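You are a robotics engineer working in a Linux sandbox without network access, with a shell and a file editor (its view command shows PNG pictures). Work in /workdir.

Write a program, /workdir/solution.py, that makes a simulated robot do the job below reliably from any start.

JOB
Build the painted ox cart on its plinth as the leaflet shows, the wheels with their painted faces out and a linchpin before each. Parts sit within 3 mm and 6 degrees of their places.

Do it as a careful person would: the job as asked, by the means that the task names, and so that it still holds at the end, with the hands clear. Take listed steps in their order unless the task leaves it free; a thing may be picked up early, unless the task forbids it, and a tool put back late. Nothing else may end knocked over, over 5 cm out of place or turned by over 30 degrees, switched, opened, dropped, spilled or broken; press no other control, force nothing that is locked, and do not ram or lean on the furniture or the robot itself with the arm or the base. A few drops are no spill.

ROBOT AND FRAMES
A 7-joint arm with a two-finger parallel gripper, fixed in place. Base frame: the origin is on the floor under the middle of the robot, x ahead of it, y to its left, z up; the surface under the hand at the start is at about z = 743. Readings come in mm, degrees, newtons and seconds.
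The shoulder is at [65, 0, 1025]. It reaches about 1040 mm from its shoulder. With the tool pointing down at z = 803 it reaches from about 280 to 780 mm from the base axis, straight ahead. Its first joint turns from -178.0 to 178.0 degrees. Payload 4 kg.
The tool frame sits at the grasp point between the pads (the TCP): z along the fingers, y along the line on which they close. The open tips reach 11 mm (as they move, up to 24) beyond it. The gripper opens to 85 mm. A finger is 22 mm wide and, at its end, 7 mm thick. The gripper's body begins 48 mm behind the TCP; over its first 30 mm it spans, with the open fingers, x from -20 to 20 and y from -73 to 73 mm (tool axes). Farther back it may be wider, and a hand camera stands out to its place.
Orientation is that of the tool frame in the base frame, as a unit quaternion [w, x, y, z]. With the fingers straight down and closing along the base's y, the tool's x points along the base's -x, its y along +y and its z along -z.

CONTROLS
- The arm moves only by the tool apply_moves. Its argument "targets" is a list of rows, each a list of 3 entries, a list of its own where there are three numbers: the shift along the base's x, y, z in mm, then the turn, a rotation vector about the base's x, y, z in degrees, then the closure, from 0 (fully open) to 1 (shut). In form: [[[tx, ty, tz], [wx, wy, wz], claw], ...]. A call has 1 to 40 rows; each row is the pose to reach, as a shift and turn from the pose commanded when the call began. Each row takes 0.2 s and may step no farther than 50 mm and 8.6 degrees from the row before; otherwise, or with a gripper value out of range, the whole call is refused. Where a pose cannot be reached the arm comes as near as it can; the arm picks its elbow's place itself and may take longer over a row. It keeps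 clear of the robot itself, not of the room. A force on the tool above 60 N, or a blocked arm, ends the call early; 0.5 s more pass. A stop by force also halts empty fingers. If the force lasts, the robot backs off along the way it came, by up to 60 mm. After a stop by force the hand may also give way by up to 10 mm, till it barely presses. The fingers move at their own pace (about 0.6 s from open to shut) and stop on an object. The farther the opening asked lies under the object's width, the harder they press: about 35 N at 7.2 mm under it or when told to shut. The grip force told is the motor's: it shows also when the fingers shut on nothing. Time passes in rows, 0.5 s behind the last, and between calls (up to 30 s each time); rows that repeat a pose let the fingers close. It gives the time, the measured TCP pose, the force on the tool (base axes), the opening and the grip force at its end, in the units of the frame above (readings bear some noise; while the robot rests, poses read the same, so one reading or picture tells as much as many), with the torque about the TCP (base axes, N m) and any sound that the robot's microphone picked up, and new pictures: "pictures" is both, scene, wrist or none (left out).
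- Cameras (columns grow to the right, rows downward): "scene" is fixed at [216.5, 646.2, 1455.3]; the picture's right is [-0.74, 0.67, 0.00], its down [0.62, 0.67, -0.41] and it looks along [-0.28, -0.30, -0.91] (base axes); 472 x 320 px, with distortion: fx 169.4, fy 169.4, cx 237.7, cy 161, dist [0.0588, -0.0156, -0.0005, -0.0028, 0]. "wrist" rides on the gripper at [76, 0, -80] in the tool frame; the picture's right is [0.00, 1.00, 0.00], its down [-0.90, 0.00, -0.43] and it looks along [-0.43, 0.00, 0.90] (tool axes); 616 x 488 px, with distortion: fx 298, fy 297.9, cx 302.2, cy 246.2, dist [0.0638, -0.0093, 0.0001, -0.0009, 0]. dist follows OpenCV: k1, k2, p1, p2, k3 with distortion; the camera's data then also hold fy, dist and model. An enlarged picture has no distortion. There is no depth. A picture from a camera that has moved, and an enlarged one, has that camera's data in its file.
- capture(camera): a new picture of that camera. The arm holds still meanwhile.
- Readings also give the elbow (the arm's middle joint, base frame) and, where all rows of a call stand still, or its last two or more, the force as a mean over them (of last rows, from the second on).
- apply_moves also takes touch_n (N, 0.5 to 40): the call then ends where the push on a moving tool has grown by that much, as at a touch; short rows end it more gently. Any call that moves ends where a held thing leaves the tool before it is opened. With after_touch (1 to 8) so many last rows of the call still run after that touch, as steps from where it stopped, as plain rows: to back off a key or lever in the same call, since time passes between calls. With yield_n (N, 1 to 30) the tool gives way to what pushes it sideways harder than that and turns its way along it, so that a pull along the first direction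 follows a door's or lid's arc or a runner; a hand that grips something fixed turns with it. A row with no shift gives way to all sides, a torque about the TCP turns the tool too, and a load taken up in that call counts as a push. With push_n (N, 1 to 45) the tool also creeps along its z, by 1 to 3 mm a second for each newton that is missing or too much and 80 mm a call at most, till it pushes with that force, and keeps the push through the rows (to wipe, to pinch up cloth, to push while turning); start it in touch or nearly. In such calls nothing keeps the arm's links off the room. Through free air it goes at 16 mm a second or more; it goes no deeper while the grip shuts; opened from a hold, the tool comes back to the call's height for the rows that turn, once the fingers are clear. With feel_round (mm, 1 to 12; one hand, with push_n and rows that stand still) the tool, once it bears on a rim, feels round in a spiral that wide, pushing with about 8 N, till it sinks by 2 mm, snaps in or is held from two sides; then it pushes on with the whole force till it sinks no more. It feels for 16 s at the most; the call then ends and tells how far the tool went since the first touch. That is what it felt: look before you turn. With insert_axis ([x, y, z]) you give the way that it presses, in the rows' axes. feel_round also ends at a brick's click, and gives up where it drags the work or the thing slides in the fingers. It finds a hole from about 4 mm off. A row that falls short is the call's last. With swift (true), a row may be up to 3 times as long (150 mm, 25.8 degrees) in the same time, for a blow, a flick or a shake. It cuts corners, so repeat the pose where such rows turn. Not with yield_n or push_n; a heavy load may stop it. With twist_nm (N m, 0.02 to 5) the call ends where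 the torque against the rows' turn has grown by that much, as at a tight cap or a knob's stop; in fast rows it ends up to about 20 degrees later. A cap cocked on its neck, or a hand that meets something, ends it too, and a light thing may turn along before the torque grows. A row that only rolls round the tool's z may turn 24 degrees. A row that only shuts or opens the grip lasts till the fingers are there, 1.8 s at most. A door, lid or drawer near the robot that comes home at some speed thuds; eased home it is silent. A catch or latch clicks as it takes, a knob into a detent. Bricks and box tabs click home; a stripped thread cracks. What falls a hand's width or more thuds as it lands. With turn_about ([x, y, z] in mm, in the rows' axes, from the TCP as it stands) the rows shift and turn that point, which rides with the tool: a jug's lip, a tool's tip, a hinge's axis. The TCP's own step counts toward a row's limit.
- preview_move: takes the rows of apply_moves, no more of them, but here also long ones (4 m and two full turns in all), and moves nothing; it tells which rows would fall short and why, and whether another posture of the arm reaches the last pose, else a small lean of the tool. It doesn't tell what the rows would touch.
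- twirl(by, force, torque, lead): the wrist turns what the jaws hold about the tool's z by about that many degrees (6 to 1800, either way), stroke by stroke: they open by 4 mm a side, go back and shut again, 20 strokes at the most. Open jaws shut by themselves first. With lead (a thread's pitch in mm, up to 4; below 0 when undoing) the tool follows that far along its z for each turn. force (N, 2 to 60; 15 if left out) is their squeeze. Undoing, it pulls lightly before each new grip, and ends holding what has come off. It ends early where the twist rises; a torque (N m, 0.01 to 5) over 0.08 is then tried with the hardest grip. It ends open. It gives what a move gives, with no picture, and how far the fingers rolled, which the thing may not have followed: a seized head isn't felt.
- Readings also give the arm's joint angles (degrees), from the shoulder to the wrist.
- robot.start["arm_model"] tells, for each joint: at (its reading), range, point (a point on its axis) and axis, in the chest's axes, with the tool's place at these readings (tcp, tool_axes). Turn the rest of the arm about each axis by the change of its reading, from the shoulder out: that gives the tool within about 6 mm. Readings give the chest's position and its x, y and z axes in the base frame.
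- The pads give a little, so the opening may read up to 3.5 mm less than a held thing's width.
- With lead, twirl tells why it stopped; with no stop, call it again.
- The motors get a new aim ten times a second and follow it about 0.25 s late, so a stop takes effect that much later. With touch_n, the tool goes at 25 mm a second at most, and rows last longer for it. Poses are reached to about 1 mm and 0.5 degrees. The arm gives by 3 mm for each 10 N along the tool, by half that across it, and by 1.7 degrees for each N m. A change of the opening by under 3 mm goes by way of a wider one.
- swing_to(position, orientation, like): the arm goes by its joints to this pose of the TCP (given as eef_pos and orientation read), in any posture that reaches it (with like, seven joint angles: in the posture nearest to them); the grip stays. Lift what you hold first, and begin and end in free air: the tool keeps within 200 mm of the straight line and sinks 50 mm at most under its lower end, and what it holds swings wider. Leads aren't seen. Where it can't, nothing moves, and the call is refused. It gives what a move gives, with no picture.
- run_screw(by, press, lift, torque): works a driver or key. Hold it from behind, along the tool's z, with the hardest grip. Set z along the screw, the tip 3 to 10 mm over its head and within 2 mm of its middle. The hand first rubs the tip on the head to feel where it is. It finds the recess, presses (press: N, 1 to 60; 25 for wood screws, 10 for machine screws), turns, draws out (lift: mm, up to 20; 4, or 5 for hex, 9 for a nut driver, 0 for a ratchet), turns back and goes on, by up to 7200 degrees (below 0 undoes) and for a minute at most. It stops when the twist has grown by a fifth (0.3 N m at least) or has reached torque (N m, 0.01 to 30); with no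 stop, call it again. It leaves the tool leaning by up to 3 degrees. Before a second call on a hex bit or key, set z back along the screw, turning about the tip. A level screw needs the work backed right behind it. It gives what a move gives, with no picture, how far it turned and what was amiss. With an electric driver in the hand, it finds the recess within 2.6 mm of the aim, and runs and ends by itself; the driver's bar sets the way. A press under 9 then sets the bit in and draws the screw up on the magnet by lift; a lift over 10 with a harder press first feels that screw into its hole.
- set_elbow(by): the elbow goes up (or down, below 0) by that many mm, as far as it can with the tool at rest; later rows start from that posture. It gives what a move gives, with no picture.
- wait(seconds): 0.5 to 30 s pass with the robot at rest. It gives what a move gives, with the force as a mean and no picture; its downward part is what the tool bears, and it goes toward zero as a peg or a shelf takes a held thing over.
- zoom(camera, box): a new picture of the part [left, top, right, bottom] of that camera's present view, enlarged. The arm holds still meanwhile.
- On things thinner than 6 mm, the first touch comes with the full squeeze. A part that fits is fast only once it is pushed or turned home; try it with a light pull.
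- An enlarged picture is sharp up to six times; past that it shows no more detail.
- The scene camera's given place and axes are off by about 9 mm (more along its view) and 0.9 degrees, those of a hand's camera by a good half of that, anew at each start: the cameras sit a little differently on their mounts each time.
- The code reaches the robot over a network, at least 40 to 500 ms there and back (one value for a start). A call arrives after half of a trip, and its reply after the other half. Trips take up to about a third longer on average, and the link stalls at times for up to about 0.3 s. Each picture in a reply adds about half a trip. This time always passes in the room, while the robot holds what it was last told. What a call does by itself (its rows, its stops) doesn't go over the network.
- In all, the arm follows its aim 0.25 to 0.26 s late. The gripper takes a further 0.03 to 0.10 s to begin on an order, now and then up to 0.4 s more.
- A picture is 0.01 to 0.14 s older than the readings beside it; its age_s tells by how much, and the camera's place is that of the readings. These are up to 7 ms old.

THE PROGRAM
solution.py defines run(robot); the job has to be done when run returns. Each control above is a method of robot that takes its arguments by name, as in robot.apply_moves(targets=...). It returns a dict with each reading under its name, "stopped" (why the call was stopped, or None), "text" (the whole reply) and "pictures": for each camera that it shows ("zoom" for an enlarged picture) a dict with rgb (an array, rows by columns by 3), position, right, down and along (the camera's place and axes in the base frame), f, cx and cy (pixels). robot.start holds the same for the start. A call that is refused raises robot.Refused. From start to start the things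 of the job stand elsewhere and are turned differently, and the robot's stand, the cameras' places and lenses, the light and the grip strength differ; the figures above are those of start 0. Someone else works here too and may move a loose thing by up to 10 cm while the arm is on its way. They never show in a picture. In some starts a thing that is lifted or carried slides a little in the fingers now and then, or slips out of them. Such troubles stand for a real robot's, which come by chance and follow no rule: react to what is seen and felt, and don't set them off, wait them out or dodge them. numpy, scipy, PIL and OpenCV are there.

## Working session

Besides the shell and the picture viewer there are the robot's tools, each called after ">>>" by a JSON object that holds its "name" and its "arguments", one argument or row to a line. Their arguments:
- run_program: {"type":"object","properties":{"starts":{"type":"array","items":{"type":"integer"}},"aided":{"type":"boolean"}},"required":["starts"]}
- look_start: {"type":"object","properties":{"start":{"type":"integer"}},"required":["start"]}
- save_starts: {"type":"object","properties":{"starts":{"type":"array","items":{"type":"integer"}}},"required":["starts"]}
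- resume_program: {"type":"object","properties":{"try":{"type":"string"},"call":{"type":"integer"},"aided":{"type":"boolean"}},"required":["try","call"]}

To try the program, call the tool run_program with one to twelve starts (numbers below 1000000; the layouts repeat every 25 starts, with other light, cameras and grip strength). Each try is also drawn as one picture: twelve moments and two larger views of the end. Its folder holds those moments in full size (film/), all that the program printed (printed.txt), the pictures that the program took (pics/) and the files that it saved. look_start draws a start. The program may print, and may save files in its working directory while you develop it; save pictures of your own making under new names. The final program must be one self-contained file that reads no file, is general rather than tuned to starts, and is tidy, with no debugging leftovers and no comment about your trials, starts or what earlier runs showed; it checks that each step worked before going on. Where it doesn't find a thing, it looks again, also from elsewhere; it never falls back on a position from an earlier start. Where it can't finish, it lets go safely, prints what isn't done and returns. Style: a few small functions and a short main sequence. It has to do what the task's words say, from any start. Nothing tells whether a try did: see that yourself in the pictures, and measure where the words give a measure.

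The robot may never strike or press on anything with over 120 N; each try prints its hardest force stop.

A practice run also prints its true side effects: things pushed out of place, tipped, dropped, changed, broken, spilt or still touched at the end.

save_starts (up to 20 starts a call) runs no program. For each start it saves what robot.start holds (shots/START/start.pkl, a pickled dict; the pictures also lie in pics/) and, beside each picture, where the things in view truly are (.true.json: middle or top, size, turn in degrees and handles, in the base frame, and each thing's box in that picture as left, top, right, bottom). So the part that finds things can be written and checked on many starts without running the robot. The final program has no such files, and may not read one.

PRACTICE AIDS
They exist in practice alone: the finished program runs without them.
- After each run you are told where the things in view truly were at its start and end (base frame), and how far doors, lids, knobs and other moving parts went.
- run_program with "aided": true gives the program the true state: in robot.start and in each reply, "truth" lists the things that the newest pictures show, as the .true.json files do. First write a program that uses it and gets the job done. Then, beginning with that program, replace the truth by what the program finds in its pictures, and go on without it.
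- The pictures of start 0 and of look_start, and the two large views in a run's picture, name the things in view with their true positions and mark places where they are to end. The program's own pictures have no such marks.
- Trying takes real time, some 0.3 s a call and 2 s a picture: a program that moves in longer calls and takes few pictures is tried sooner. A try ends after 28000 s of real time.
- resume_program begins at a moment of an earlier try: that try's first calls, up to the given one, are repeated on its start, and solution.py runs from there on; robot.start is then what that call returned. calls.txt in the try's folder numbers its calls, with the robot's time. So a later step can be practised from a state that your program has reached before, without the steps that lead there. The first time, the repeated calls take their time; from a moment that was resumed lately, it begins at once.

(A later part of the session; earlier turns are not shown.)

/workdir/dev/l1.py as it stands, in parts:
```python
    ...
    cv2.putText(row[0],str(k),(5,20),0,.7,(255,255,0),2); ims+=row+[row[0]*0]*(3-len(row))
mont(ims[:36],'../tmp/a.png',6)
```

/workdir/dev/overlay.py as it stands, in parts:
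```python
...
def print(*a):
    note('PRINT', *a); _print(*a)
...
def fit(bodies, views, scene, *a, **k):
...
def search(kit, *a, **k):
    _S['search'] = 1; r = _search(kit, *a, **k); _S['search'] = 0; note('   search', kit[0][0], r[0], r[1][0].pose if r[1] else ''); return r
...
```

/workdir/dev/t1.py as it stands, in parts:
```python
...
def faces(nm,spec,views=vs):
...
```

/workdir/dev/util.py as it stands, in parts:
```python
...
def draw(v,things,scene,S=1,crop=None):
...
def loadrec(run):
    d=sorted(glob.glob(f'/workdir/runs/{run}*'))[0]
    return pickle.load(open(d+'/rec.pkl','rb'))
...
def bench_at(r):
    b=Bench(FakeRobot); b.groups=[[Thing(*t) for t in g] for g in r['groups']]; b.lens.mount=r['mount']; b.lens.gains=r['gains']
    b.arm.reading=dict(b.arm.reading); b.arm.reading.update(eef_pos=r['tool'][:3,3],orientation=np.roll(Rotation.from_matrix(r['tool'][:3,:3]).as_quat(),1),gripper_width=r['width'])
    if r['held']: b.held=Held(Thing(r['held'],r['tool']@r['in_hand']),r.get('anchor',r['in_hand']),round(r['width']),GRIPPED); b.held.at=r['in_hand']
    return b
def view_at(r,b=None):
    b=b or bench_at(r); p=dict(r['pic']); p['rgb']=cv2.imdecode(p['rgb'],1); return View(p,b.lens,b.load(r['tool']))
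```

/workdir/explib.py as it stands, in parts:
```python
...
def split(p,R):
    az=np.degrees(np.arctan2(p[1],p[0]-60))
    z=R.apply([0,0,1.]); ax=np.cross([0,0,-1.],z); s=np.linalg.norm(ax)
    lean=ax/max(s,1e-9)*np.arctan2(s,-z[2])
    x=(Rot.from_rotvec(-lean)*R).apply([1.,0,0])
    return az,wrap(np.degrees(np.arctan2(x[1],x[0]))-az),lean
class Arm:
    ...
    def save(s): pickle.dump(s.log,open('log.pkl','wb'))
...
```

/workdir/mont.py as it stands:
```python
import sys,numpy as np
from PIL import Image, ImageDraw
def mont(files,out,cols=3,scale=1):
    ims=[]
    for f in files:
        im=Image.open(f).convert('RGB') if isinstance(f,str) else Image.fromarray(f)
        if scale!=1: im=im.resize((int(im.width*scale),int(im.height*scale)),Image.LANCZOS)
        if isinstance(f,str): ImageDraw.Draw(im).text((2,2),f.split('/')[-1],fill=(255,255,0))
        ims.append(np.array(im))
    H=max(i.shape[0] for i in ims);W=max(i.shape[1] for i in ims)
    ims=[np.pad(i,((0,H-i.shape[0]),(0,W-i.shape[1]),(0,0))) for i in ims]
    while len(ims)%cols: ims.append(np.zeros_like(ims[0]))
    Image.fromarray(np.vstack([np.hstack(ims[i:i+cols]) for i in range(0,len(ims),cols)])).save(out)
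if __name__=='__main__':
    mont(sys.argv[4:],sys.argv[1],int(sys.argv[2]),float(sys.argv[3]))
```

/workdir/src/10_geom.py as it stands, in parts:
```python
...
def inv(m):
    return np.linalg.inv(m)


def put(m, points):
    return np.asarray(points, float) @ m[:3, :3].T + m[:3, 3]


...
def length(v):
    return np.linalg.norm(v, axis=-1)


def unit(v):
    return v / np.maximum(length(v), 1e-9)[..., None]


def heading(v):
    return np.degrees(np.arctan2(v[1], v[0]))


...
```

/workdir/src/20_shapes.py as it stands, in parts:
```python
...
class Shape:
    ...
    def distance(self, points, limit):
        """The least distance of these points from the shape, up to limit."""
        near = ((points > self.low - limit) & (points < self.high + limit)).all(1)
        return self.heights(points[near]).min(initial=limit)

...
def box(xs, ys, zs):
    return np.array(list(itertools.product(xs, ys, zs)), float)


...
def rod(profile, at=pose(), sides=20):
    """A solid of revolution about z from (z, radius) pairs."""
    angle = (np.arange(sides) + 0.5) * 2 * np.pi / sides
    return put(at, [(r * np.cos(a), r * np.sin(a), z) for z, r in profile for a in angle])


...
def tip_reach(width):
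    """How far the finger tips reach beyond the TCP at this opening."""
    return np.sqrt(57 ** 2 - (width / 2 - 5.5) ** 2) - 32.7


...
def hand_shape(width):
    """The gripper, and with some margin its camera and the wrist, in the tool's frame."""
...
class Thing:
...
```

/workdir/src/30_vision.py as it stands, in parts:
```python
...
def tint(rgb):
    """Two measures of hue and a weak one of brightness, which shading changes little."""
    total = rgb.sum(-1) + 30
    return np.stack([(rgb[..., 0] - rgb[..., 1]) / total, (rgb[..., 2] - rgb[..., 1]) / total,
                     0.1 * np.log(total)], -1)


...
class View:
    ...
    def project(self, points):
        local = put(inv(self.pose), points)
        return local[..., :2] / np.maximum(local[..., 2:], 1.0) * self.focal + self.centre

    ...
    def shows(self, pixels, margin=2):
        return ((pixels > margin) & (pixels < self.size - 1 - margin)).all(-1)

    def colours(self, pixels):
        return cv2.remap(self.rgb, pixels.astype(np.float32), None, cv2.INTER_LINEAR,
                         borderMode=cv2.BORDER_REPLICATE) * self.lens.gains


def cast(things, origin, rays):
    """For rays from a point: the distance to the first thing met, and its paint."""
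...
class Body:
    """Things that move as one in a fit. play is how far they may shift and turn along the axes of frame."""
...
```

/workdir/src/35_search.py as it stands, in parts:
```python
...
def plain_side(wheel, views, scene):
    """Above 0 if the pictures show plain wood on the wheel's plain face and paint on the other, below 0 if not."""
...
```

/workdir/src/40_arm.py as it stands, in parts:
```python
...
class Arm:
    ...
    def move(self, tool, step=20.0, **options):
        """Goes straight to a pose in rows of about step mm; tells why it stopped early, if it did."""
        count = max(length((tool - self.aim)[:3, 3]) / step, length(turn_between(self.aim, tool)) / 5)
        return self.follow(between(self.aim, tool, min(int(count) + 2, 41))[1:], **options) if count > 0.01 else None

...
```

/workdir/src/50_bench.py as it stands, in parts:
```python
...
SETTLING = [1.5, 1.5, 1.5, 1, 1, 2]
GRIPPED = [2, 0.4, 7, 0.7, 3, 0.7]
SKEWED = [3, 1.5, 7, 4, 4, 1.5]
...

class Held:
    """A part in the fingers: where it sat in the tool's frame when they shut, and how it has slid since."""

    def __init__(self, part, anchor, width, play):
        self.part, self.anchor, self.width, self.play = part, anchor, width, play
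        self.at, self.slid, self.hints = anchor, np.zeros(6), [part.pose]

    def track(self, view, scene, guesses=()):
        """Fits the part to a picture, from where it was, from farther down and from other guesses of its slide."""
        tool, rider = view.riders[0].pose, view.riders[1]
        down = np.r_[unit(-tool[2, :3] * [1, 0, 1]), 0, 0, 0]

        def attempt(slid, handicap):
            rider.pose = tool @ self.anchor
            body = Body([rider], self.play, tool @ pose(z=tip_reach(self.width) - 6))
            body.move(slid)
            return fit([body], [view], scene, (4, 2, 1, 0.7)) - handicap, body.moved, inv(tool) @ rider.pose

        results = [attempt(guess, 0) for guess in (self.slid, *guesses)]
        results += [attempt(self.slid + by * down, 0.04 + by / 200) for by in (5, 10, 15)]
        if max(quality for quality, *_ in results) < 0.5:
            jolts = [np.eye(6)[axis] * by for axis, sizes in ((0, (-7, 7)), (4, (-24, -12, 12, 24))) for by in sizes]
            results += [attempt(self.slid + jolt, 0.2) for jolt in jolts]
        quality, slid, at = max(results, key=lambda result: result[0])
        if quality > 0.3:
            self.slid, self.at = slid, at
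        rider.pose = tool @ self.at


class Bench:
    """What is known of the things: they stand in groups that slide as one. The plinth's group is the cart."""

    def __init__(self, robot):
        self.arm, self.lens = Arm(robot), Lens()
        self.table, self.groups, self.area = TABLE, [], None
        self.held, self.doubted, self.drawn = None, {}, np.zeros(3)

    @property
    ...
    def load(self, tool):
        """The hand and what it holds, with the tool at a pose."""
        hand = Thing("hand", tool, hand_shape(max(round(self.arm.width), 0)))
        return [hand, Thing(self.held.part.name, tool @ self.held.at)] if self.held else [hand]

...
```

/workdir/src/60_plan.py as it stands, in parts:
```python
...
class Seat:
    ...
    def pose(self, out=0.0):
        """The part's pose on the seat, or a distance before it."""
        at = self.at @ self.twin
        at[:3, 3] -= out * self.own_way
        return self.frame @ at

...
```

View /workdir/tmp/a.png

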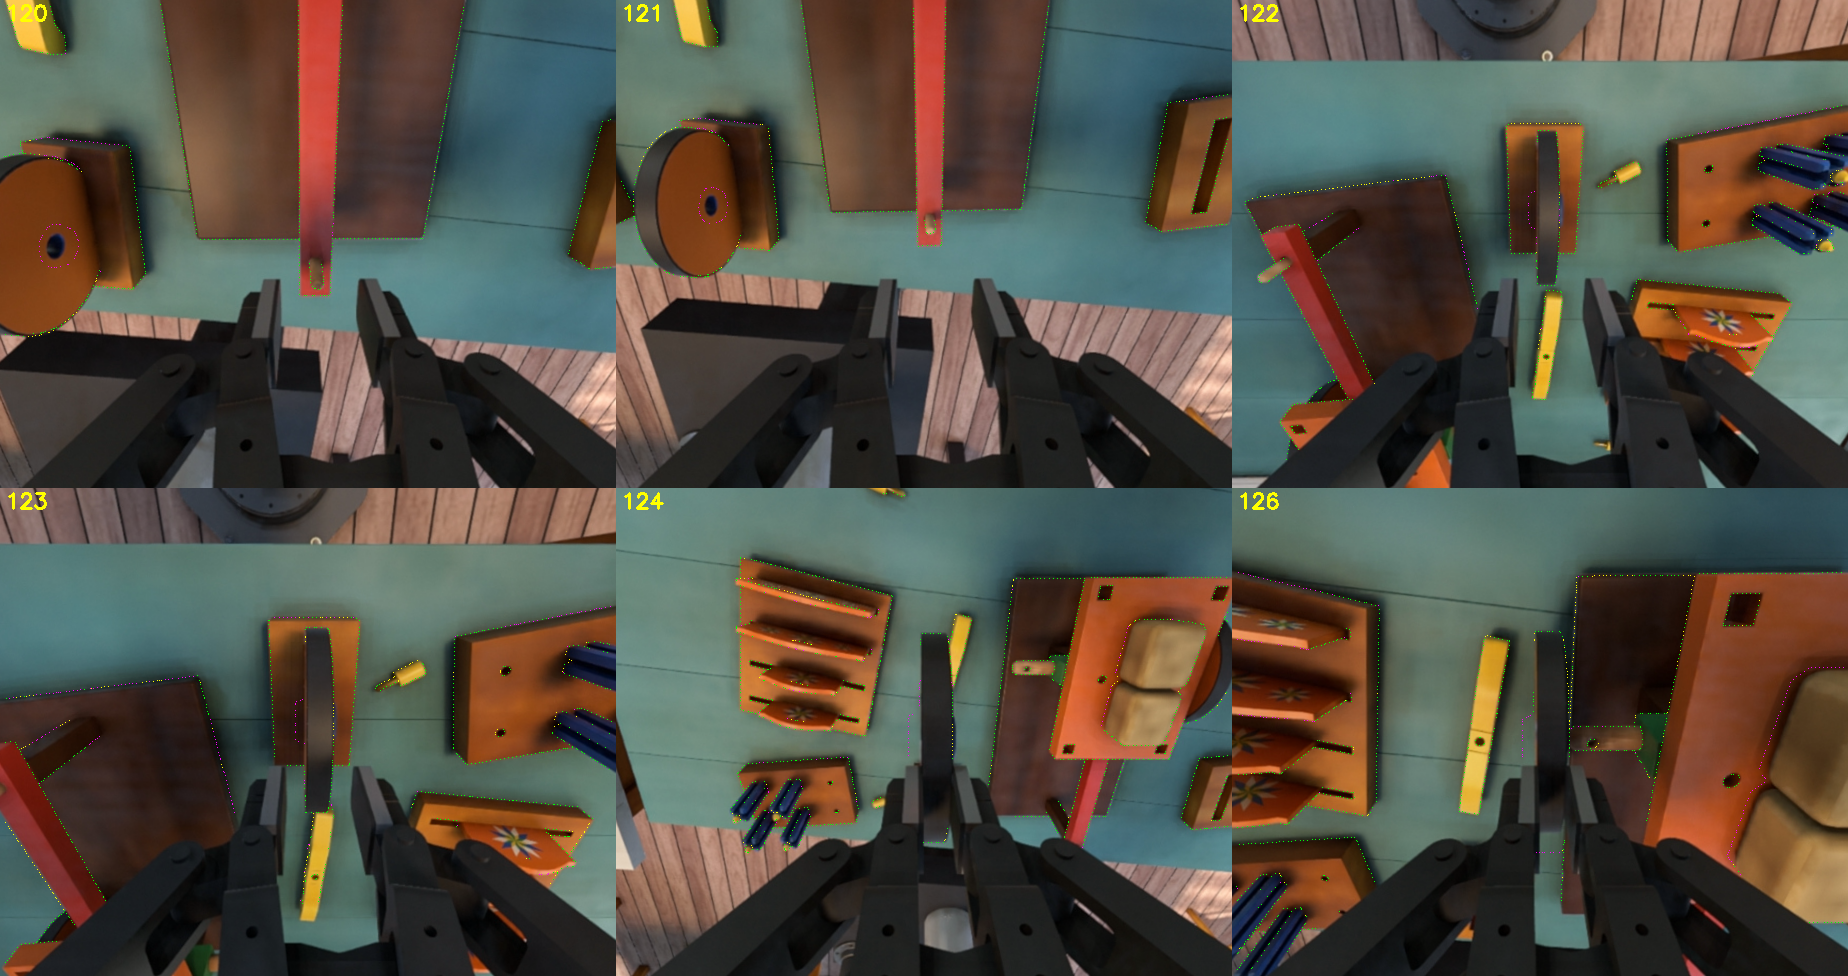

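```bash
cd /workdir && grep " c\(6[89]\|7[0-3]\) " runs/023_start15/log.txt | cut -c1-230 | grep -v "look\|  fit"; for s in 3 5 12 2; do echo; awk '/plan pole/{f=1} /confirm/{if(f)exit} f' runs/023_start$s/log.txt | grep "touch_n': 3\|push_n" | cut -c1-230; done
cat > dev/w1.py <<'E'
from util import *
for s in [0,1,2,3,4,5,8,12,13,15,16,17]:
    R=loadrec(f'023_start{s}/'[:-1]+('' if s!=1 else '')) if s!=1 else pickle.load(open('/workdir/runs/023_start1/rec.pkl','rb'))
    k=next(i for i,r in enumerate(R) if len(r['groups'])>8 and i>8)
    b=bench_at(R[k]); views=[view_at(r,b) for r in R[:k]]
    T=[x for r in R[:k] for x in (r['truth']['things'] if isinstance(r['truth'],dict) else r['truth']) if x['name']=='cart wheel']
    for w in [t for t in b.things if t.name=='wheel']:
        x=min(T,key=lambda x:length(w.middle-x['centre']))
        print(s,'axial err %.1f'%((w.middle-x['centre'])@w.pose[:3,0]),'%.2f'%plain_side(w,views,b.things),[round(plain_side(w,[v],b.things),2) for v in views])
E
cd dev && python w1.py
```

```text
 180.7 c68    held 22 pole [-0.1  0.5 -1.6 -0.2 -1.6  0.3] Terr [-0.9 -0.3  3.7] tilt 2
 182.4 c69     . apply (1, [0.2, -0.2, -2.7], 1.0) {'touch_n': 5} [558.2 -71.8 897.9 | 179.7 -1.4 6.7] e [ 0.3 -0.7 -0.6] w15.9 F [-0.1, 1.5, -0.6] 
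 188.9 c70     . apply (35, [0.0, 0.0, -44.9], 1.0) {'touch_n': 3} [556.7 -71.2 863.9 | 179.7 -1.0 6.5] e [-1.2 -0.1 10.2] w15.9 F [-1.9, -0.2, 0.0] stopped in row 29: the force on the tool changed by as much as was asked; t
 188.9 c71    held 23 pole [-0.   0.7  0.7  0.2 -5.3  0. ] Terr [-0.6 -1.2 -2.1] tilt 6
 188.9 c71  gap 4.14 4.14 [0.3 -1.6 10.3 | -4.3 -0.1 0.4] [-0.01  0.7   0.68  0.21 -5.31  0.  ]
 190.8 c72     . apply (2, [0.0, 0.0, 0.0], 0.62)  [557.7 -71.6 864.3 | 179.7 -1.1 6.9] e [-0.2 -0.5  0.4] w31.7 F [0.2, -0.1, 0.9] 
 192.9 c73     . apply (7, [0.0, 0.0, 25.0], 0.62) {'touch_n': 8} [557.1 -71.4 888.4 | 179.6 -1.1 6.9] e [-0.8 -0.3 -0.5] w31.7 F [1.0, 0.0, -0.1] 

 190.7 c71     . apply (36, [0.0, 0.0, -46.1], 1.0) {'touch_n': 3} [528.3 442.1 871.3 | 180.0 1.0 48.2] e [-0.4  0.2 17.7] w16.0 F [0.1, 0.5, 0.2] stopped in row 24: the force on the tool changed by as much as was asked; t
 197.7 c73     . apply (2, [0.0, 0.0, 0.0], 1.0) {'push_n': 2.5, 'feel_round': 3, 'insert_axis': [0.0, 0.0, -1.0]} [528.4 441.6 857.6 | 179.7 2.7 47.8] e [ -0.3  -0.3 -13.7] w16.0 F [0.5, 0.1, 0.2] stopped in row 2: it sank and be

 219.2 c72     . apply (35, [0.0, 0.0, -45.1], 1.0) {'touch_n': 3} [510.4 295.6 882.7 | -179.8 10.1 -134.4] e [ 0.7  0.3 25.7] w15.9 F [1.3, 0.7, 0.4] stopped in row 18: the force on the tool changed by as much as was asked; t
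 226.9 c74     . apply (2, [0.0, 0.0, 0.0], 1.0) {'push_n': 2.5, 'feel_round': 3, 'insert_axis': [0.0, 0.0, -1.0]} [511.0 295.7 859.2 | -179.9 10.8 -134.2] e [  1.3   0.4 -23.5] w15.9 F [-0.2, -0.7, 0.0] stopped in row 2: it sank 

 173.6 c69     . apply (35, [0.0, 0.0, -45.3], 1.0) {'touch_n': 3} [385.4 371.9 887.4 | 179.6 0.8 49.3] e [-0.3 -0.3 31.1] w16.1 F [-0.1, 0.5, -0.2] stopped in row 14: the force on the tool changed by as much as was asked; t
 182.1 c71     . apply (2, [0.0, 0.0, 0.0], 1.0) {'push_n': 2.5, 'feel_round': 3, 'insert_axis': [0.0, 0.0, -1.0]} [386.2 372.7 856.7 | 179.9 -1.3 49.3] e [  0.5   0.5 -30.7] w16.1 F [-0.7, -0.6, 0.3] stopped in row 2: it sank and

 184.2 c67     . apply (35, [0.0, 0.0, -45.2], 1.0) {'touch_n': 3} [504.4 -57.7 868.7 | -179.9 0.1 2.2] e [ 0.1  0.6 15.8] w16.0 F [0.4, -0.7, -0.8] stopped in row 24: the force on the tool changed by as much as was asked; t
 207.4 c69     . apply (2, [0.0, 0.0, 0.0], 1.0) {'push_n': 2.5, 'feel_round': 3, 'insert_axis': [0.0, 0.0, -1.0]} [504.3 -56.5 855.4 | -179.8 0.5 2.8] e [  0.    1.8 -13.3] w16.0 F [-0.7, -0.4, -0.6] stopped in row 2: it sank and
0 axial err 0.3 0.24 [0.0, 0.0, np.float64(0.07), 0.0, 0.0, 0.0, np.float64(-0.02), 0.0, np.float64(0.18)]
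0 axial err -0.9 0.14 [0.0, np.float64(-0.03), 0.0, 0.0, 0.0, 0.0, np.float64(0.1), np.float64(0.07), 0.0]
1 axial err -0.7 0.19 [0.0, np.float64(0.04), 0.0, 0.0, 0.0, np.float64(0.07), np.float64(0.02), 0.0, np.float64(0.07)]
1 axial err 0.1 -0.20 [0.0, 0.0, 0.0, 0.0, 0.0, np.float64(0.05), np.float64(-0.25), 0.0, 0.0]
2 axial err -1.0 0.08 [0.0, 0.0, 0.0, 0.0, 0.0, 0.0, 0.0, 0.0, np.float64(0.08)]
2 axial err 0.4 0.07 [0.0, 0.0, np.float64(0.07), 0.0, 0.0, 0.0, 0.0, 0.0, 0.0]
3 axial err -1.1 0.26 [np.float64(0.06), np.float64(0.07), np.float64(0.13), 0.0, 0.0, 0.0, np.float64(0.0), 0.0, 0.0]
3 axial err 1.4 0.49 [0.0, np.float64(0.12), 0.0, np.float64(0.17), np.float64(0.06), 0.0, np.float64(-0.02), 0.0, np.float64(0.16)]
4 axial err 0.0 0.23 [0.0, np.float64(0.02), 0.0, np.float64(-0.01), 0.0, 0.0, np.float64(0.02), 0.0, np.float64(0.2)]
4 axial err 0.2 0.05 [0.0, np.float64(0.04), 0.0, 0.0, 0.0, 0.0, np.float64(0.01), 0.0, 0.0]
5 axial err 1.1 0.71 [0.0, np.float64(0.06), np.float64(0.08), np.float64(0.06), np.float64(0.32), 0.0, np.float64(0.04), 0.0, np.float64(0.15)]
5 axial err -0.9 -0.06 [0.0, 0.0, 0.0, 0.0, 0.0, 0.0, 0.0, np.float64(-0.06), 0.0]
8 axial err -0.2 0.33 [0.0, np.float64(0.15), 0.0, 0.0, np.float64(0.05), 0.0, np.float64(0.03), 0.0, np.float64(0.11)]
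8 axial err 1.1 0.06 [np.float64(0.09), 0.0, np.float64(-0.03), 0.0, 0.0, 0.0, 0.0, 0.0, 0.0]
12 axial err 1.2 0.21 [0.0, np.float64(-0.02), 0.0, 0.0, 0.0, 0.0, np.float64(0.02), 0.0, np.float64(0.21)]
12 axial err -1.2 0.41 [np.float64(0.05), np.float64(0.05), np.float64(0.03), 0.0, 0.0, 0.0, np.float64(0.12), np.float64(0.13), np.float64(0.03)]
13 axial err -1.7 0.45 [np.float64(0.1), np.float64(0.08), np.float64(0.13), 0.0, 0.0, 0.0, np.float64(0.15), 0.0, 0.0]
13 axial err 1.3 0.66 [0.0, np.float64(-0.0), 0.0, np.float64(0.19), np.float64(0.37), 0.0, np.float64(-0.08), 0.0, np.float64(0.19)]
15 axial err 0.9 0.15 [0.0, 0.0, 0.0, 0.0, 0.0, 0.0, np.float64(0.05), 0.0, np.float64(0.1)]
15 axial err 7.0 -0.02 [0.0, 0.0, 0.0, 0.0, 0.0, 0.0, 0.0, np.float64(-0.02), 0.0]
16 axial err 1.2 0.21 [0.0, 0.0, 0.0, np.float64(0.05), 0.0, 0.0, np.float64(0.03), 0.0, np.float64(0.12)]
16 axial err -0.9 -0.01 [0.0, 0.0, np.float64(0.09), 0.0, 0.0, 0.0, 0.0, np.float64(-0.08), np.float64(-0.02)]
17 axial err 0.5 0.46 [0.0, np.float64(0.16), 0.0, 0.0, np.float64(0.07), np.float64(0.06), np.float64(0.03), 0.0, np.float64(0.14)]
17 axial err -0.3 -0.17 [np.float64(-0.06), 0.0, np.float64(-0.01), 0.0, 0.0, np.float64(0.04), 0.0, np.float64(-0.08), np.float64(-0.06)]
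```

```bash
cd /workdir && cat > dev/w2.py <<'E'
from util import *
from multiprocessing import Pool
def one(s):
    R=pickle.load(open(f'/workdir/runs/023_start{s}/rec.pkl','rb')); out=[]
    k=next(i for i,r in enumerate(R) if len(r['groups'])>8 and i>8)
    ring = rod([(0, 24), (0, 33), (0, 42)], pose(ry=90))
    for i,r in enumerate(R[:130]):
        b=bench_at(R[max(i,k)]); v=view_at(r,b if i<k else None) if i>=k else view_at(r,b)
        if i<k: v.riders=[Thing('hand',r['tool'],hand_shape(85))]
        T=[x for x in (r['truth']['things'] if isinstance(r['truth'],dict) else r['truth']) if x['name']=='cart wheel']
        for w in [t for t in b.things if t.name=='wheel']:
            if not T: continue
            x=min(T,key=lambda x:length(w.middle-x['centre']))
            if length(w.middle-x['centre'])>3: continue
            for side in (-1,1):
                points, eye = put(w.pose, ring + [6 + 6.2 * side, 0, 0]), v.pose[:3, 3]
                facing, pixels = side * unit(eye - points) @ w.pose[:3, 0], v.project(points)
                depth, _ = cast([*b.things, *v.riders], eye, unit(points - eye))
                seen = v.shows(pixels) & (facing > 0.1) & (depth > length(points - eye) - 2)
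                if seen.sum()>12:
                    t=tint(v.colours(pixels[None, seen])[0])
                    out.append((s,i+1,side,facing[seen].mean(),length(eye-w.middle),seen.sum(),t[:,0].mean(),np.median(t[:,0]),t[:,1].mean(),t[:,0].std(),i<k))
    return out
A=np.array(sum(Pool(4).map(one,[0,1,2,3,4,5,8,12,13,15,16,17]),[]),float); np.save('../tmp/faces.npy',A)
for lo,hi in ((.1,.2),(.2,.3),(.3,.5),(.5,1)):
  for side in (-1,1):
    m=(A[:,2]==side)&(A[:,3]>lo)&(A[:,3]<=hi)
    print(lo,side,m.sum(),'mean',np.percentile(A[m,6],[0,2,10,50,90,98,100]).round(2),'std',np.percentile(A[m,9],[0,2,50,98,100]).round(2))
E
cd dev && nproc && time python w2.py
```

```text
2
0.1 -1 45 mean [0.22 0.23 0.24 0.32 0.35 0.36 0.37] std [0.01 0.02 0.04 0.06 0.07]
0.1 1 55 mean [0.03 0.05 0.05 0.09 0.11 0.13 0.14] std [0.06 0.06 0.08 0.1  0.1 ]
0.2 -1 11 mean [0.27 0.27 0.28 0.32 0.34 0.36 0.36] std [0.01 0.01 0.02 0.03 0.03]
0.2 1 90 mean [0.03 0.05 0.05 0.06 0.12 0.14 0.15] std [0.07 0.08 0.11 0.14 0.14]
0.3 -1 80 mean [0.22 0.24 0.26 0.3  0.32 0.36 0.37] std [0.   0.01 0.02 0.09 0.1 ]
0.3 1 44 mean [0.03 0.04 0.06 0.11 0.13 0.15 0.16] std [0.08 0.09 0.14 0.19 0.19]
0.5 -1 197 mean [0.22 0.25 0.27 0.31 0.37 0.38 0.39] std [0.01 0.01 0.01 0.09 0.11]
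0.5 1 72 mean [0.01 0.03 0.05 0.09 0.18 0.22 0.23] std [0.08 0.11 0.16 0.2  0.22]
real	0m9.433s
user	0m17.465s
sys	0m0.515s
```

```bash
cd /workdir && cat > dev/q1.py <<'E'
import glob,re,collections,numpy as np
D=collections.defaultdict(list)
for d in sorted(glob.glob('/workdir/runs/023*')):
    seen=set()
    for l in open(d+'/log.txt'):
        m=re.search(r'fit \[(\d+)\] (.*?) (\d+) q (\S+) n (\d+)',l)
        if m and (m.group(1) not in seen):
            seen.add(m.group(1))
            if int(m.group(5))>=20: D[m.group(2)+(' %d'%(int(m.group(3))//4*4) if m.group(2)=='plinth' else '')].append((float(m.group(4)),d[-2:],m.group(1),m.group(5)))
    print(d[-7:],l.strip(),end='; ')
print()
for k,v in sorted(D.items()):
    v.sort(); print(k,len(v),'median',v[len(v)//2][0],' '.join('%.2f(%s/%s n%s)'%x for x in v[:8]))
E
python dev/q1.py; grep -h "look 1 " runs/023_start0/log.txt
```

```text
_start0 986.1 c471 cpu 152.26; _start1 980.3 c454 cpu 149.17; start12 878.4 c434 cpu 145.26; start13 1003.8 c527 cpu 136.81; start15 1882.5 c831 cpu 304.69; start16 1137.3 c478 cpu 147.63; start17 1225.2 c520 cpu 148.73; _start2 943.1 c453 cpu 142.49; _start3 1123.2 c519 cpu 157.47; _start4 1053.0 c500 cpu 162.89; _start5 1228.8 c496 cpu 139.47; _start8 1114.1 c506 cpu 155.09; 
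axle 27 median 0.95 0.18(t1/11 n227) 0.82(15/11 n311) 0.83(t0/11 n221) 0.86(t4/11 n249) 0.88(t3/10 n178) 0.89(16/11 n254) 0.89(t8/17 n237) 0.90(t3/11 n251)
bed 34 median 0.92 0.74(12/27 n453) 0.75(13/25 n426) 0.78(16/23 n485) 0.81(t5/27 n451) 0.84(15/42 n427) 0.84(15/58 n429) 0.84(t4/27 n448) 0.85(15/106 n435)
board rack 96 median 0.91 0.60(t0/93 n590) 0.61(t5/93 n635) 0.72(t5/92 n423) 0.75(t4/109 n657) 0.77(t3/95 n453) 0.79(t0/92 n400) 0.79(t1/97 n660) 0.79(t3/101 n708)
linchpin 66 median 0.97 0.54(15/171 n32) 0.68(t2/59 n35) 0.73(t4/54 n35) 0.76(15/178 n38) 0.77(17/53 n56) 0.78(t1/53 n28) 0.79(15/172 n55) 0.79(t0/55 n53)
plinth 0 213 median 0.9 0.54(15/98 n307) 0.56(15/79 n150) 0.57(15/34 n306) 0.58(15/82 n303) 0.60(15/50 n310) 0.62(15/31 n143) 0.62(15/66 n297) 0.65(15/32 n253)
plinth 12 207 median 0.75 0.41(t8/108 n1000) 0.60(t3/121 n1347) 0.63(t0/101 n569) 0.64(t4/115 n848) 0.64(t5/106 n894) 0.65(t1/103 n921) 0.66(15/217 n779) 0.66(t1/114 n1207)
plinth 16 84 median 0.88 0.30(t3/129 n406) 0.38(17/116 n433) 0.40(17/130 n478) 0.42(17/125 n468) 0.44(17/129 n470) 0.45(t3/128 n285) 0.46(17/126 n455) 0.46(17/127 n457)
plinth 4 245 median 0.75 0.46(t1/64 n687) 0.49(17/44 n555) 0.52(t4/45 n360) 0.56(17/43 n478) 0.56(t2/61 n862) 0.56(t2/63 n834) 0.57(t1/41 n340) 0.57(t2/62 n840)
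plinth 8 202 median 0.78 0.46(t3/86 n374) 0.50(t3/85 n370) 0.56(16/63 n543) 0.59(t3/72 n281) 0.60(15/198 n632) 0.60(16/69 n761) 0.63(t1/70 n542) 0.65(12/74 n614)
pole 24 median 1.0 0.96(16/16 n182) 0.97(t1/24 n184) 0.98(13/18 n175) 1.00(12/18 n197) 1.00(12/19 n222) 1.00(13/19 n206) 1.00(15/18 n173) 1.00(15/19 n193)
stake rack 96 median 0.88 0.74(17/61 n493) 0.76(12/77 n401) 0.76(17/60 n404) 0.78(t2/67 n440) 0.78(t3/67 n429) 0.78(t8/65 n372) 0.79(12/59 n480) 0.79(t0/73 n383)
wheel 5 median 0.94 0.92(15/133 n85) 0.93(t3/46 n103) 0.94(15/140 n87) 0.97(15/141 n114) 0.98(t3/47 n125)
wheel rest 48 median 0.91 0.68(15/123 n197) 0.69(15/122 n171) 0.79(15/114 n196) 0.84(16/29 n191) 0.86(t1/45 n241) 0.87(12/32 n171) 0.87(t1/44 n201) 0.88(12/38 n203)
yoke 27 median 1.0 0.64(12/106 n98) 0.72(t0/116 n93) 0.89(12/107 n185) 0.89(t3/126 n129) 0.91(t4/130 n141) 0.92(t5/120 n172) 0.94(t8/121 n84) 0.96(16/116 n161)
   5.2 c2     look 1 ['stopped', 'text', 'taken', 'truth', 'pictures']
```

```bash
cd /workdir/dev && cat > shows.py <<'E'
from util import *
# python shows.py RUN start/n start/n ... [raw]
ims=[]; raw='raw' in sys.argv; C={}
for a in sys.argv[2:]:
    if '/' not in a: continue
    s,n=a.split('/'); n=int(n)
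    if s not in C: C[s]=pickle.load(open(f'/workdir/runs/{sys.argv[1]}_start{s}/rec.pkl','rb'))
    r=C[s][n-1]; b=bench_at(r); v=view_at(r,b); th=b.things
    for things,q in r['fits']:
        for name,P in things:
            c=[t for t in th+v.riders if t.name==name]
            if c: min(c,key=lambda t:length((t.pose-P)[:3,3])).pose=P
    im=draw(v,[] if raw else [t for t in th+v.riders[1:] if t.name!='leaflet'],th,1)
    cv2.putText(im,a,(5,20),0,.7,(255,255,0),2); ims.append(im)
mont(ims,'../tmp/a.png',3)
E
python shows.py 023 3/128 8/108 1/64 3/86 17/44 4/45
```

```text
(no output)
```

View /workdir/tmp/a.png

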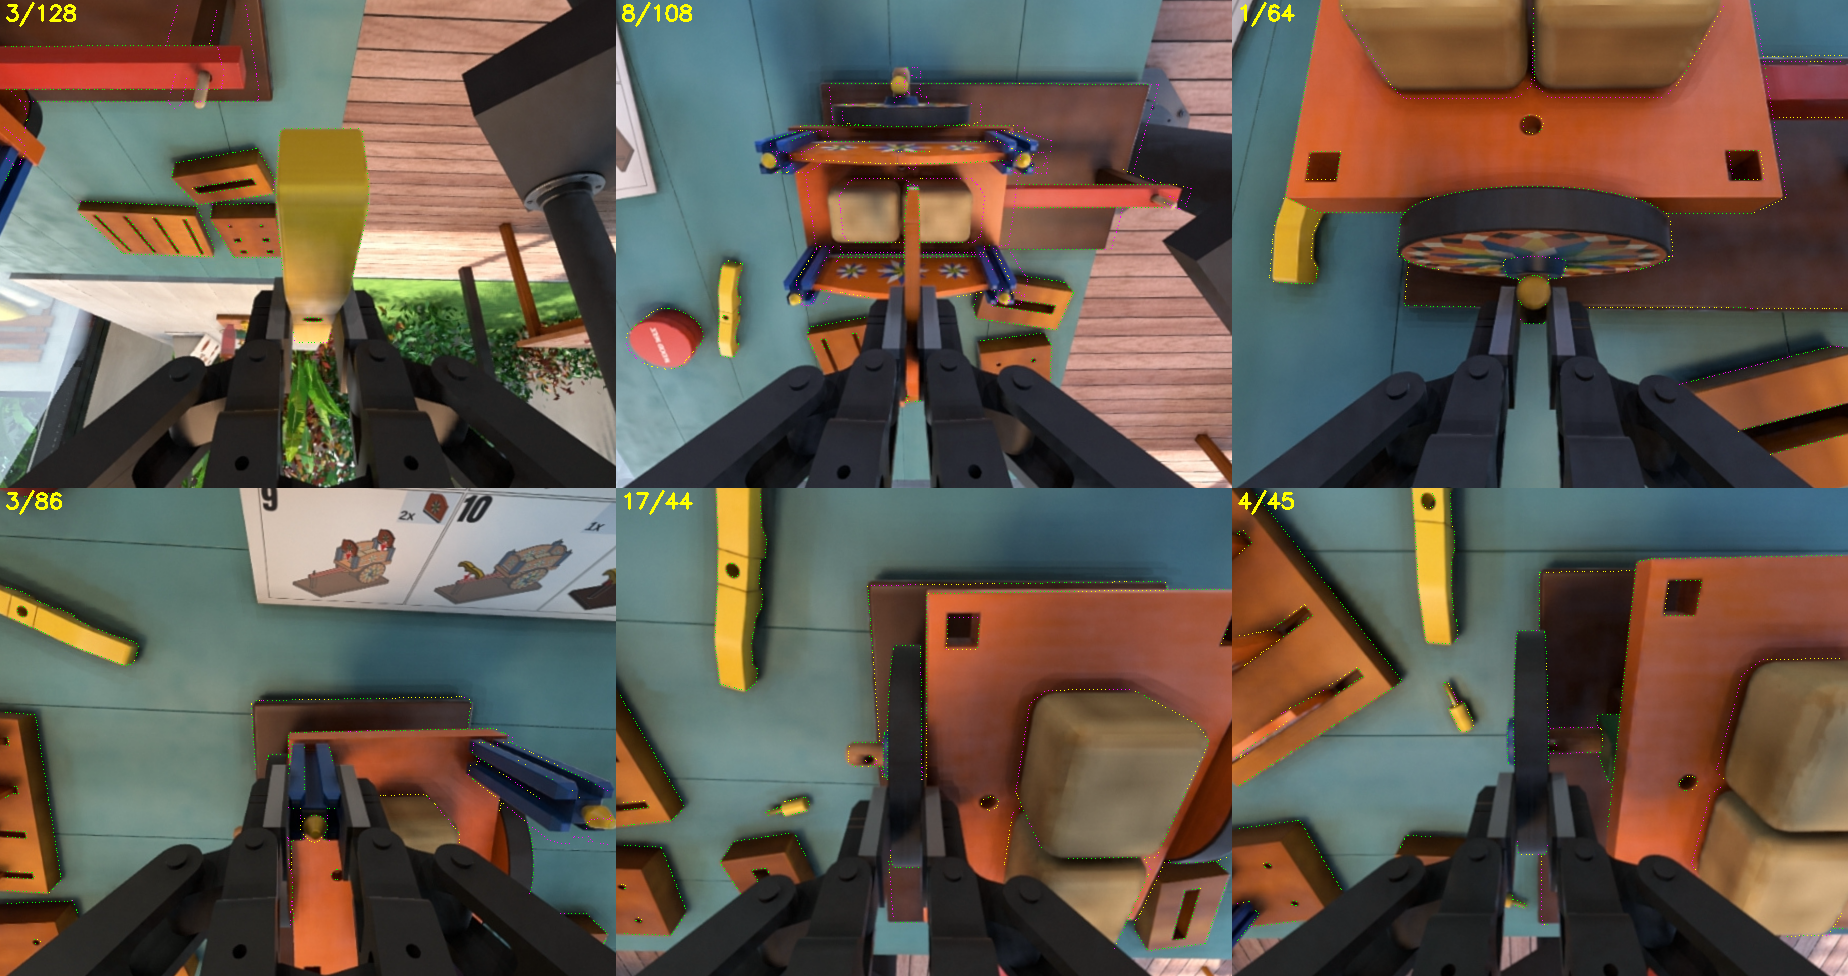

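```bash
cd /workdir && ls runs | sed 's/_start.*//' | uniq -c | tr '\n' ' '; for f in runs/023*/log.txt; do grep -B4 -A40 "DROPPED" $f | grep -v "look\|  fit" | grep -B3 "DROPPED\|locate" | grep "DROPPED\|locate\|apply\|swing" | awk -v f=$f 'BEGIN{n=0} {a[n++]=$0} END{for(i=0;i<n;i++) if(a[i]~/DROPPED/){print f; print substr(a[i-2],1,130); print substr(a[i-1],1,130); print a[i]; for(j=i;j<n;j++) if(a[j]~/locate/){print a[j];break}}}'; done
```

```text
      1 002       1 004       1 005       1 006       1 007       1 008       1 009       4 010       6 011       2 012       3 013       1 014       1 015       1 016       1 017       4 018       1 019       2 020      12 021       8 022      12 023 runs/023_start15/log.txt

 888.0 c376    . apply (2, [0.0, -2.3, -4.8], 1.0) {'touch_n': 5} [567.9 36.0 881.4 | -179.9 1.0 6.7] e [0.2 2.  0.9] w12.0 F [-0.
 891.1 c377 DROPPED wheel [570.5 12.2 820.2 | -0.2 0.1 96.5]
 908.8 c384 locate wheel [127, 128, 129] 0.88 [564.7 45.5 800.1 | 0.0 20.1 -84.1] Terr [-0.5 -0.9  1. ] tilt 110 t4
runs/023_start15/log.txt
1092.2 c455    . apply (8, [0.0, 0.0, 28.0], 1.0)  [331.9 151.5 799.7 | -179.9 30.1 118.5] e [-0.2 -0.6 -0.4] w11.9 F [-0.2, -0.3,
1095.0 c456    . apply (10, [0.0, 0.0, 187.3], 1.0)  [331.8 153.3 987.4 | -179.9 30.1 118.5] e [-0.3  1.2  0. ] w11.9 F [0.4, -0.4
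1097.1 c457 DROPPED linchpin [337.4 104.2 941.7 | 39.0 74.2 144.9]
1117.4 c464 locate linchpin [149, 150, 151] 0.95 [319.7 133.4 749.7 | -38.2 90.0 0.0] Terr [-0.4 -0.9  0.7] tilt 90 t4
runs/023_start15/log.txt
1160.5 c485    . apply (2, [0.0, 0.0, 0.0], 1.0)  [335.2 144.3 771.7 | -179.9 40.3 37.6] e [ 0.1 -0.8  0.6] w11.5 F [-0.1, 0.4, 0.
1162.8 c486    . apply (8, [0.0, 0.0, 28.0], 1.0)  [335.4 145.1 800.1 | -179.8 40.1 37.5] e [0.3 0.  1. ] w11.5 F [-0.6, -0.3, 0.5
1165.1 c487 DROPPED linchpin [320.5 134.7 887.8 | 25.8 89.9 63.3]
1184.9 c494 locate linchpin [157, 158, 159] 0.94 [357.9 163.8 749.7 | 141.7 90.0 0.0] Terr [-0.  -0.9  0.7] tilt 90 t3
runs/023_start15/log.txt
1208.1 c505 locate linchpin [160, 161, 162] 0.80 [358.1 163.7 749.7 | 141.3 90.0 0.0] Terr [ 0.2 -1.   0.7] tilt 90 t4
1671.0 c734    . apply (2, [0.3, 0.1, -3.0], 1.0) {'touch_n': 5} [575.7 -26.2 982.3 | -179.1 0.1 6.7] e [ 0.2  0.3 -0.7] w4.8 F [-
1673.3 c735 DROPPED long board [575.1 -26.3 912.3 | -0.0 0.3 6.2]
1694.8 c747 locate long board [218, 219, 220] 0.54 [631.6 -19.4 845.8 | 3.6 -75.6 3.1] Terr [ 28.    3.1 -36.6] tilt 0 t4
runs/023_start16/log.txt
1009.5 c427    . apply (2, [0.0, 0.0, 0.0], 1.0)  [570.6 391.8 774.6 | -179.9 0.2 1.8] e [-0.2 -0.4 -0.4] w16.0 F [0.0, 0.4, 0.5] 
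1012.0 c428    . apply (8, [0.0, 0.0, 28.0], 1.0)  [570.2 392.5 803.7 | -179.8 0.2 1.8] e [-0.6  0.3  0.7] w16.0 F [-1.1, 0.7, -0.
1014.4 c429 DROPPED yoke [571.9 392.0 890.4 | 0.3 -0.0 1.8]
1039.6 c441 locate yoke [109, 110, 111] 0.80 [572.5 388.3 745.6 | -11.3 0.0 1.2] Terr [-0.6 -2.3  2.4] tilt 0 t4
runs/023_start3/log.txt
 301.9 c134    . apply (9, [0.0, 0.0, -25.0], 0.67) {'touch_n': 4.0} [284.8 474.7 872.5 | 179.9 0.1 61.5] e [ 1.1 -0.4  0.6] w28.3
 303.4 c135    . apply (2, [0.0, 0.0, 0.0], 1.0)  [284.8 474.7 872.6 | 179.8 -0.0 61.5] e [ 1.1 -0.4  0.7] w12.3 F [0.5, -0.3, 0.1
 305.6 c136 DROPPED wheel [289.4 471.9 826.5 | 0.1 0.1 151.5]
 323.4 c143 locate wheel [40, 41, 42] 0.81 [291.7 470.4 804.5 | 0.0 -4.3 151.3] Terr [ 0.8 -0.3  0.2] tilt 86 t6
```

```bash
cd /workdir && cat dev/dr.py | head -20; cd dev; python dr.py 2>&1 | grep -i wheel | head -40
```

```text
from util import *
TN={'yoke':'ox yoke','stake':'grooved stake','long board':'long cart board','short board':'short cart board','wheel':'cart wheel','axle':'cart axle','pole':'cart pole','linchpin':'linchpin','bed':'cart bed'}
def tl(t): return t['things'] if isinstance(t,dict) else t
def drops(pat='022'):
    for d in sorted(glob.glob(f'/workdir/runs/{pat}*')):
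        R=pickle.load(open(d+'/rec.pkl','rb'))
        for l in open(d+'/drops.txt'):
            e=json.loads(l); e['run']=d.split('/')[-1]; e['recs']=[R[n-1] for n in e['views']]
            if not e['recs']: continue
            known=[put(P,SHAPES[n].middle) for g in e['recs'][0]['groups'] for n,P in g if n==e['name']]
            c=[t for r in e['recs'] for t in tl(r['truth']) if t['name']==TN[e['name']] and all(length(k-t['centre'])>12 for k in known)]
            e['truth']=min(c,key=lambda t:length(np.array(t['centre'])-e['p0'])) if c else None
            yield e
if __name__=='__main__':
    by={}
    for e in drops():
        t=e['truth']; by.setdefault(e['name'],[]).append((e['h'],'h%d:'%e['h']+('gone' if not t else 'd%d t%d z%d'%(length((np.array(t['centre'])-e['p0'])[:2]),t['tilt'],t['foot_top_z'][0]-743))))
    for n,l in by.items(): print(n,' | '.join(s for _,s in sorted(l)))
wheel h-1:d105 t180 z0 | h-1:d147 t2 z-4 | h-1:d26 t90 z17 | h-1:d443 t90 z5 | h-1:d63 t90 z-5 | h-1:d75 t162 z-11 | h-1:d90 t44 z-12 | h-1:d99 t90 z-23 | h45:d1 t90 z-6 | h65:d1 t91 z5 | h85:d2 t90 z0 | h145:d47 t179 z18 | h165:d3 t90 z5 | h165:d51 t179 z17 | h165:d68 t3 z20 | h165:d76 t3 z20
```

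```bash
cd /workdir && cp -r src old/src_023 && cat > dev/h2.py <<'E'
from util import *
from multiprocessing import Pool
TN = {'yoke': 'ox yoke', 'stake': 'grooved stake', 'long board': 'long cart board', 'short board': 'short cart board', 'wheel': 'cart wheel', 'axle': 'cart axle', 'pole': 'cart pole', 'linchpin': 'linchpin', 'bed': 'cart bed'}
def one(s):
    R=pickle.load(open(f'/workdir/runs/023_start{s}/rec.pkl','rb')); out=[]; held=None
    for i,r in enumerate(R):
        if not r['held']: held=None; continue
        b=bench_at(r)
        if held is None or held.anchor0 is not r['anchor'] and not np.allclose(held.anchor0,r['anchor']):
            part=Thing(r['held'],R[i-1]['tool']@r['anchor'])
            held=Held(part,r['anchor'],round(r['width']),GRIPPED); held.anchor0=r['anchor']
        b.held=held; v=view_at(r,b); held.track(v,b.things)
        old=next(P for things,q in r['fits'] for n,P in things if n==r['held'] and q==1)
        T=[x for x in (r['truth']['things'] if isinstance(r['truth'],dict) else r['truth']) if x['name']==TN[r['held']]]
        if not T: continue
        new=Thing(r['held'],r['tool']@held.at); x=min(T,key=lambda x:length(new.middle-x['centre']))
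        out.append((r['held'],s,r['n'],new.middle-x['centre'],Thing(r['held'],old).middle-x['centre'],held.slid))
    return out
A=sum(Pool(2).map(one,[0,1,2,3,4,5,8,12,13,15,16,17]),[])
for n in TN:
    a=[x for x in A if x[0]==n]
    if not a: continue
    for k,lab in ((4,'old'),(3,'new')):
        E=np.array([x[k] for x in a]); print('%-11s'%n,lab,len(a),'xy',np.percentile(length(E[:,:2]),[50,90,98,100]).round(1),'z',np.percentile(abs(E[:,2]),[50,90,98,100]).round(1))
    for x in a:
        if length(x[3][:2])>2.5 or abs(x[3][2])>4: print('     ',x[1],x[2],x[3].round(1),x[4].round(1),x[5].round(1))
E
python - <<'E'
import re
p='/workdir/src/50_bench.py'; s=open(p).read()
a=s.index('class Held:'); b=s.index('class Bench:')
s=s[:a]+'''def fall_angle(axes):
    """The way in which a part would slide between the pads, as an angle from the tool's z toward its x."""
    return round(heading(-axes[2, [2, 0]]), -1)


class Held:
    """A part in the fingers: where it sat in the tool's frame when they shut, and how it has slid since."""

    def __init__(self, part, anchor, width, play):
        self.part, self.anchor, self.width, self.play = part, anchor, width, play
        self.at, self.slid, self.hints = anchor, np.zeros(6), [part.pose]
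        self.fall = self.first_fall = fall_angle(part.pose @ inv(anchor))

    def is_gripped(self, at):
        """Tells whether the part, at a pose in the tool's frame, would still be between the pads."""
        pad = box(range(-11, 12, 2), [self.width / 2 - 1.5], tip_reach(self.width) - np.arange(0, 24, 2))
        return self.part.shape.distance(put(inv(at), pad), 1) < 0

    def track(self, view, scene, guesses=()):
        """Fits the part to a picture, from where it was, from farther down and from other guesses of its slide."""
        tool, rider = view.riders[0].pose, view.riders[1]

        def attempt(fall, slid, handicap):
            rider.pose = tool @ self.anchor
            body = Body([rider], self.play, tool @ pose(z=tip_reach(self.width) - 6, ry=fall))
            body.move(slid)
            quality = fit([body], [view], scene, (4, 2, 1, 0.7)) * self.is_gripped(inv(tool) @ rider.pose)
            return quality - handicap, fall, body.moved, inv(tool) @ rider.pose

        falls, unit_slides = {self.first_fall, fall_angle(tool)}, np.eye(6)
        fall = self.fall if self.slid[2] > 3 else fall_angle(tool)
        results = [attempt(fall, guess, 0) for guess in (self.slid, *guesses)]
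        results += [attempt(way, self.slid + by * unit_slides[2], 0.04 + by / 200 + 0.05 * (way != fall))
                    for way in falls for by in (5, 10, 15)]
        if max(quality for quality, *_ in results) < 0.5:
            results += [attempt(fall, self.slid + by * unit_slides[axis], 0.2)
                        for axis, sizes in ((0, (-7, 7)), (4, (-24, -12, 12, 24))) for by in sizes]
        quality, *best = max(results, key=lambda result: result[0])
        if quality > 0.3:
            self.fall, self.slid, self.at = best
        rider.pose = tool @ self.at


'''+s[b:]
s=s.replace('GRIPPED = [2, 0.4, 7, 0.7, 3, 0.7]','GRIPPED = [0.8, 0.4, 7, 0.7, 3, 0.7]')
open(p,'w').write(s)
E
cd dev && time python h2.py
```

```text
Traceback (most recent call last):
  File "/workdir/dev/h2.py", line 19, in <module>
    A=sum(Pool(2).map(one,[0,1,2,3,4,5,8,12,13,15,16,17]),[])
TypeError: can only concatenate list (not "NoneType") to list

real	1m14.488s
user	2m18.829s
sys	0m0.349s
```

```bash
cd /workdir/dev && sed -n 14,20p h2.py | cut -c1-120
```

```text
        T=[x for x in (r['truth']['things'] if isinstance(r['truth'],dict) else r['truth']) if x['name']==TN[r['held']]]
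        if not T: continue
        new=Thing(r['held'],r['tool']@held.at); x=min(T,key=lambda x:length(new.middle-x['centre']))
        out.append((r['held'],s,r['n'],new.middle-x['centre'],Thing(r['held'],old).middle-x['centre'],held.slid))
    return out
A=sum(Pool(2).map(one,[0,1,2,3,4,5,8,12,13,15,16,17]),[])
for n in TN:
```

```bash
cd /workdir/dev && cat -A h2.py | sed -n 16,20p | cut -c1-100; python - <<'E'
src=open('h2.py').read().split('A=sum')[0]
exec(src)
r=one(0); print(type(r), r and len(r))
E
```

```text
        new=Thing(r['held'],r['tool']@held.at); x=min(T,key=lambda x:length(new.middle-x['centre']))
        out.append((r['held'],s,r['n'],new.middle-x['centre'],Thing(r['held'],old).middle-x['centre'
    return out$
A=sum(Pool(2).map(one,[0,1,2,3,4,5,8,12,13,15,16,17]),[])$
for n in TN:$
<class 'list'> 58
```

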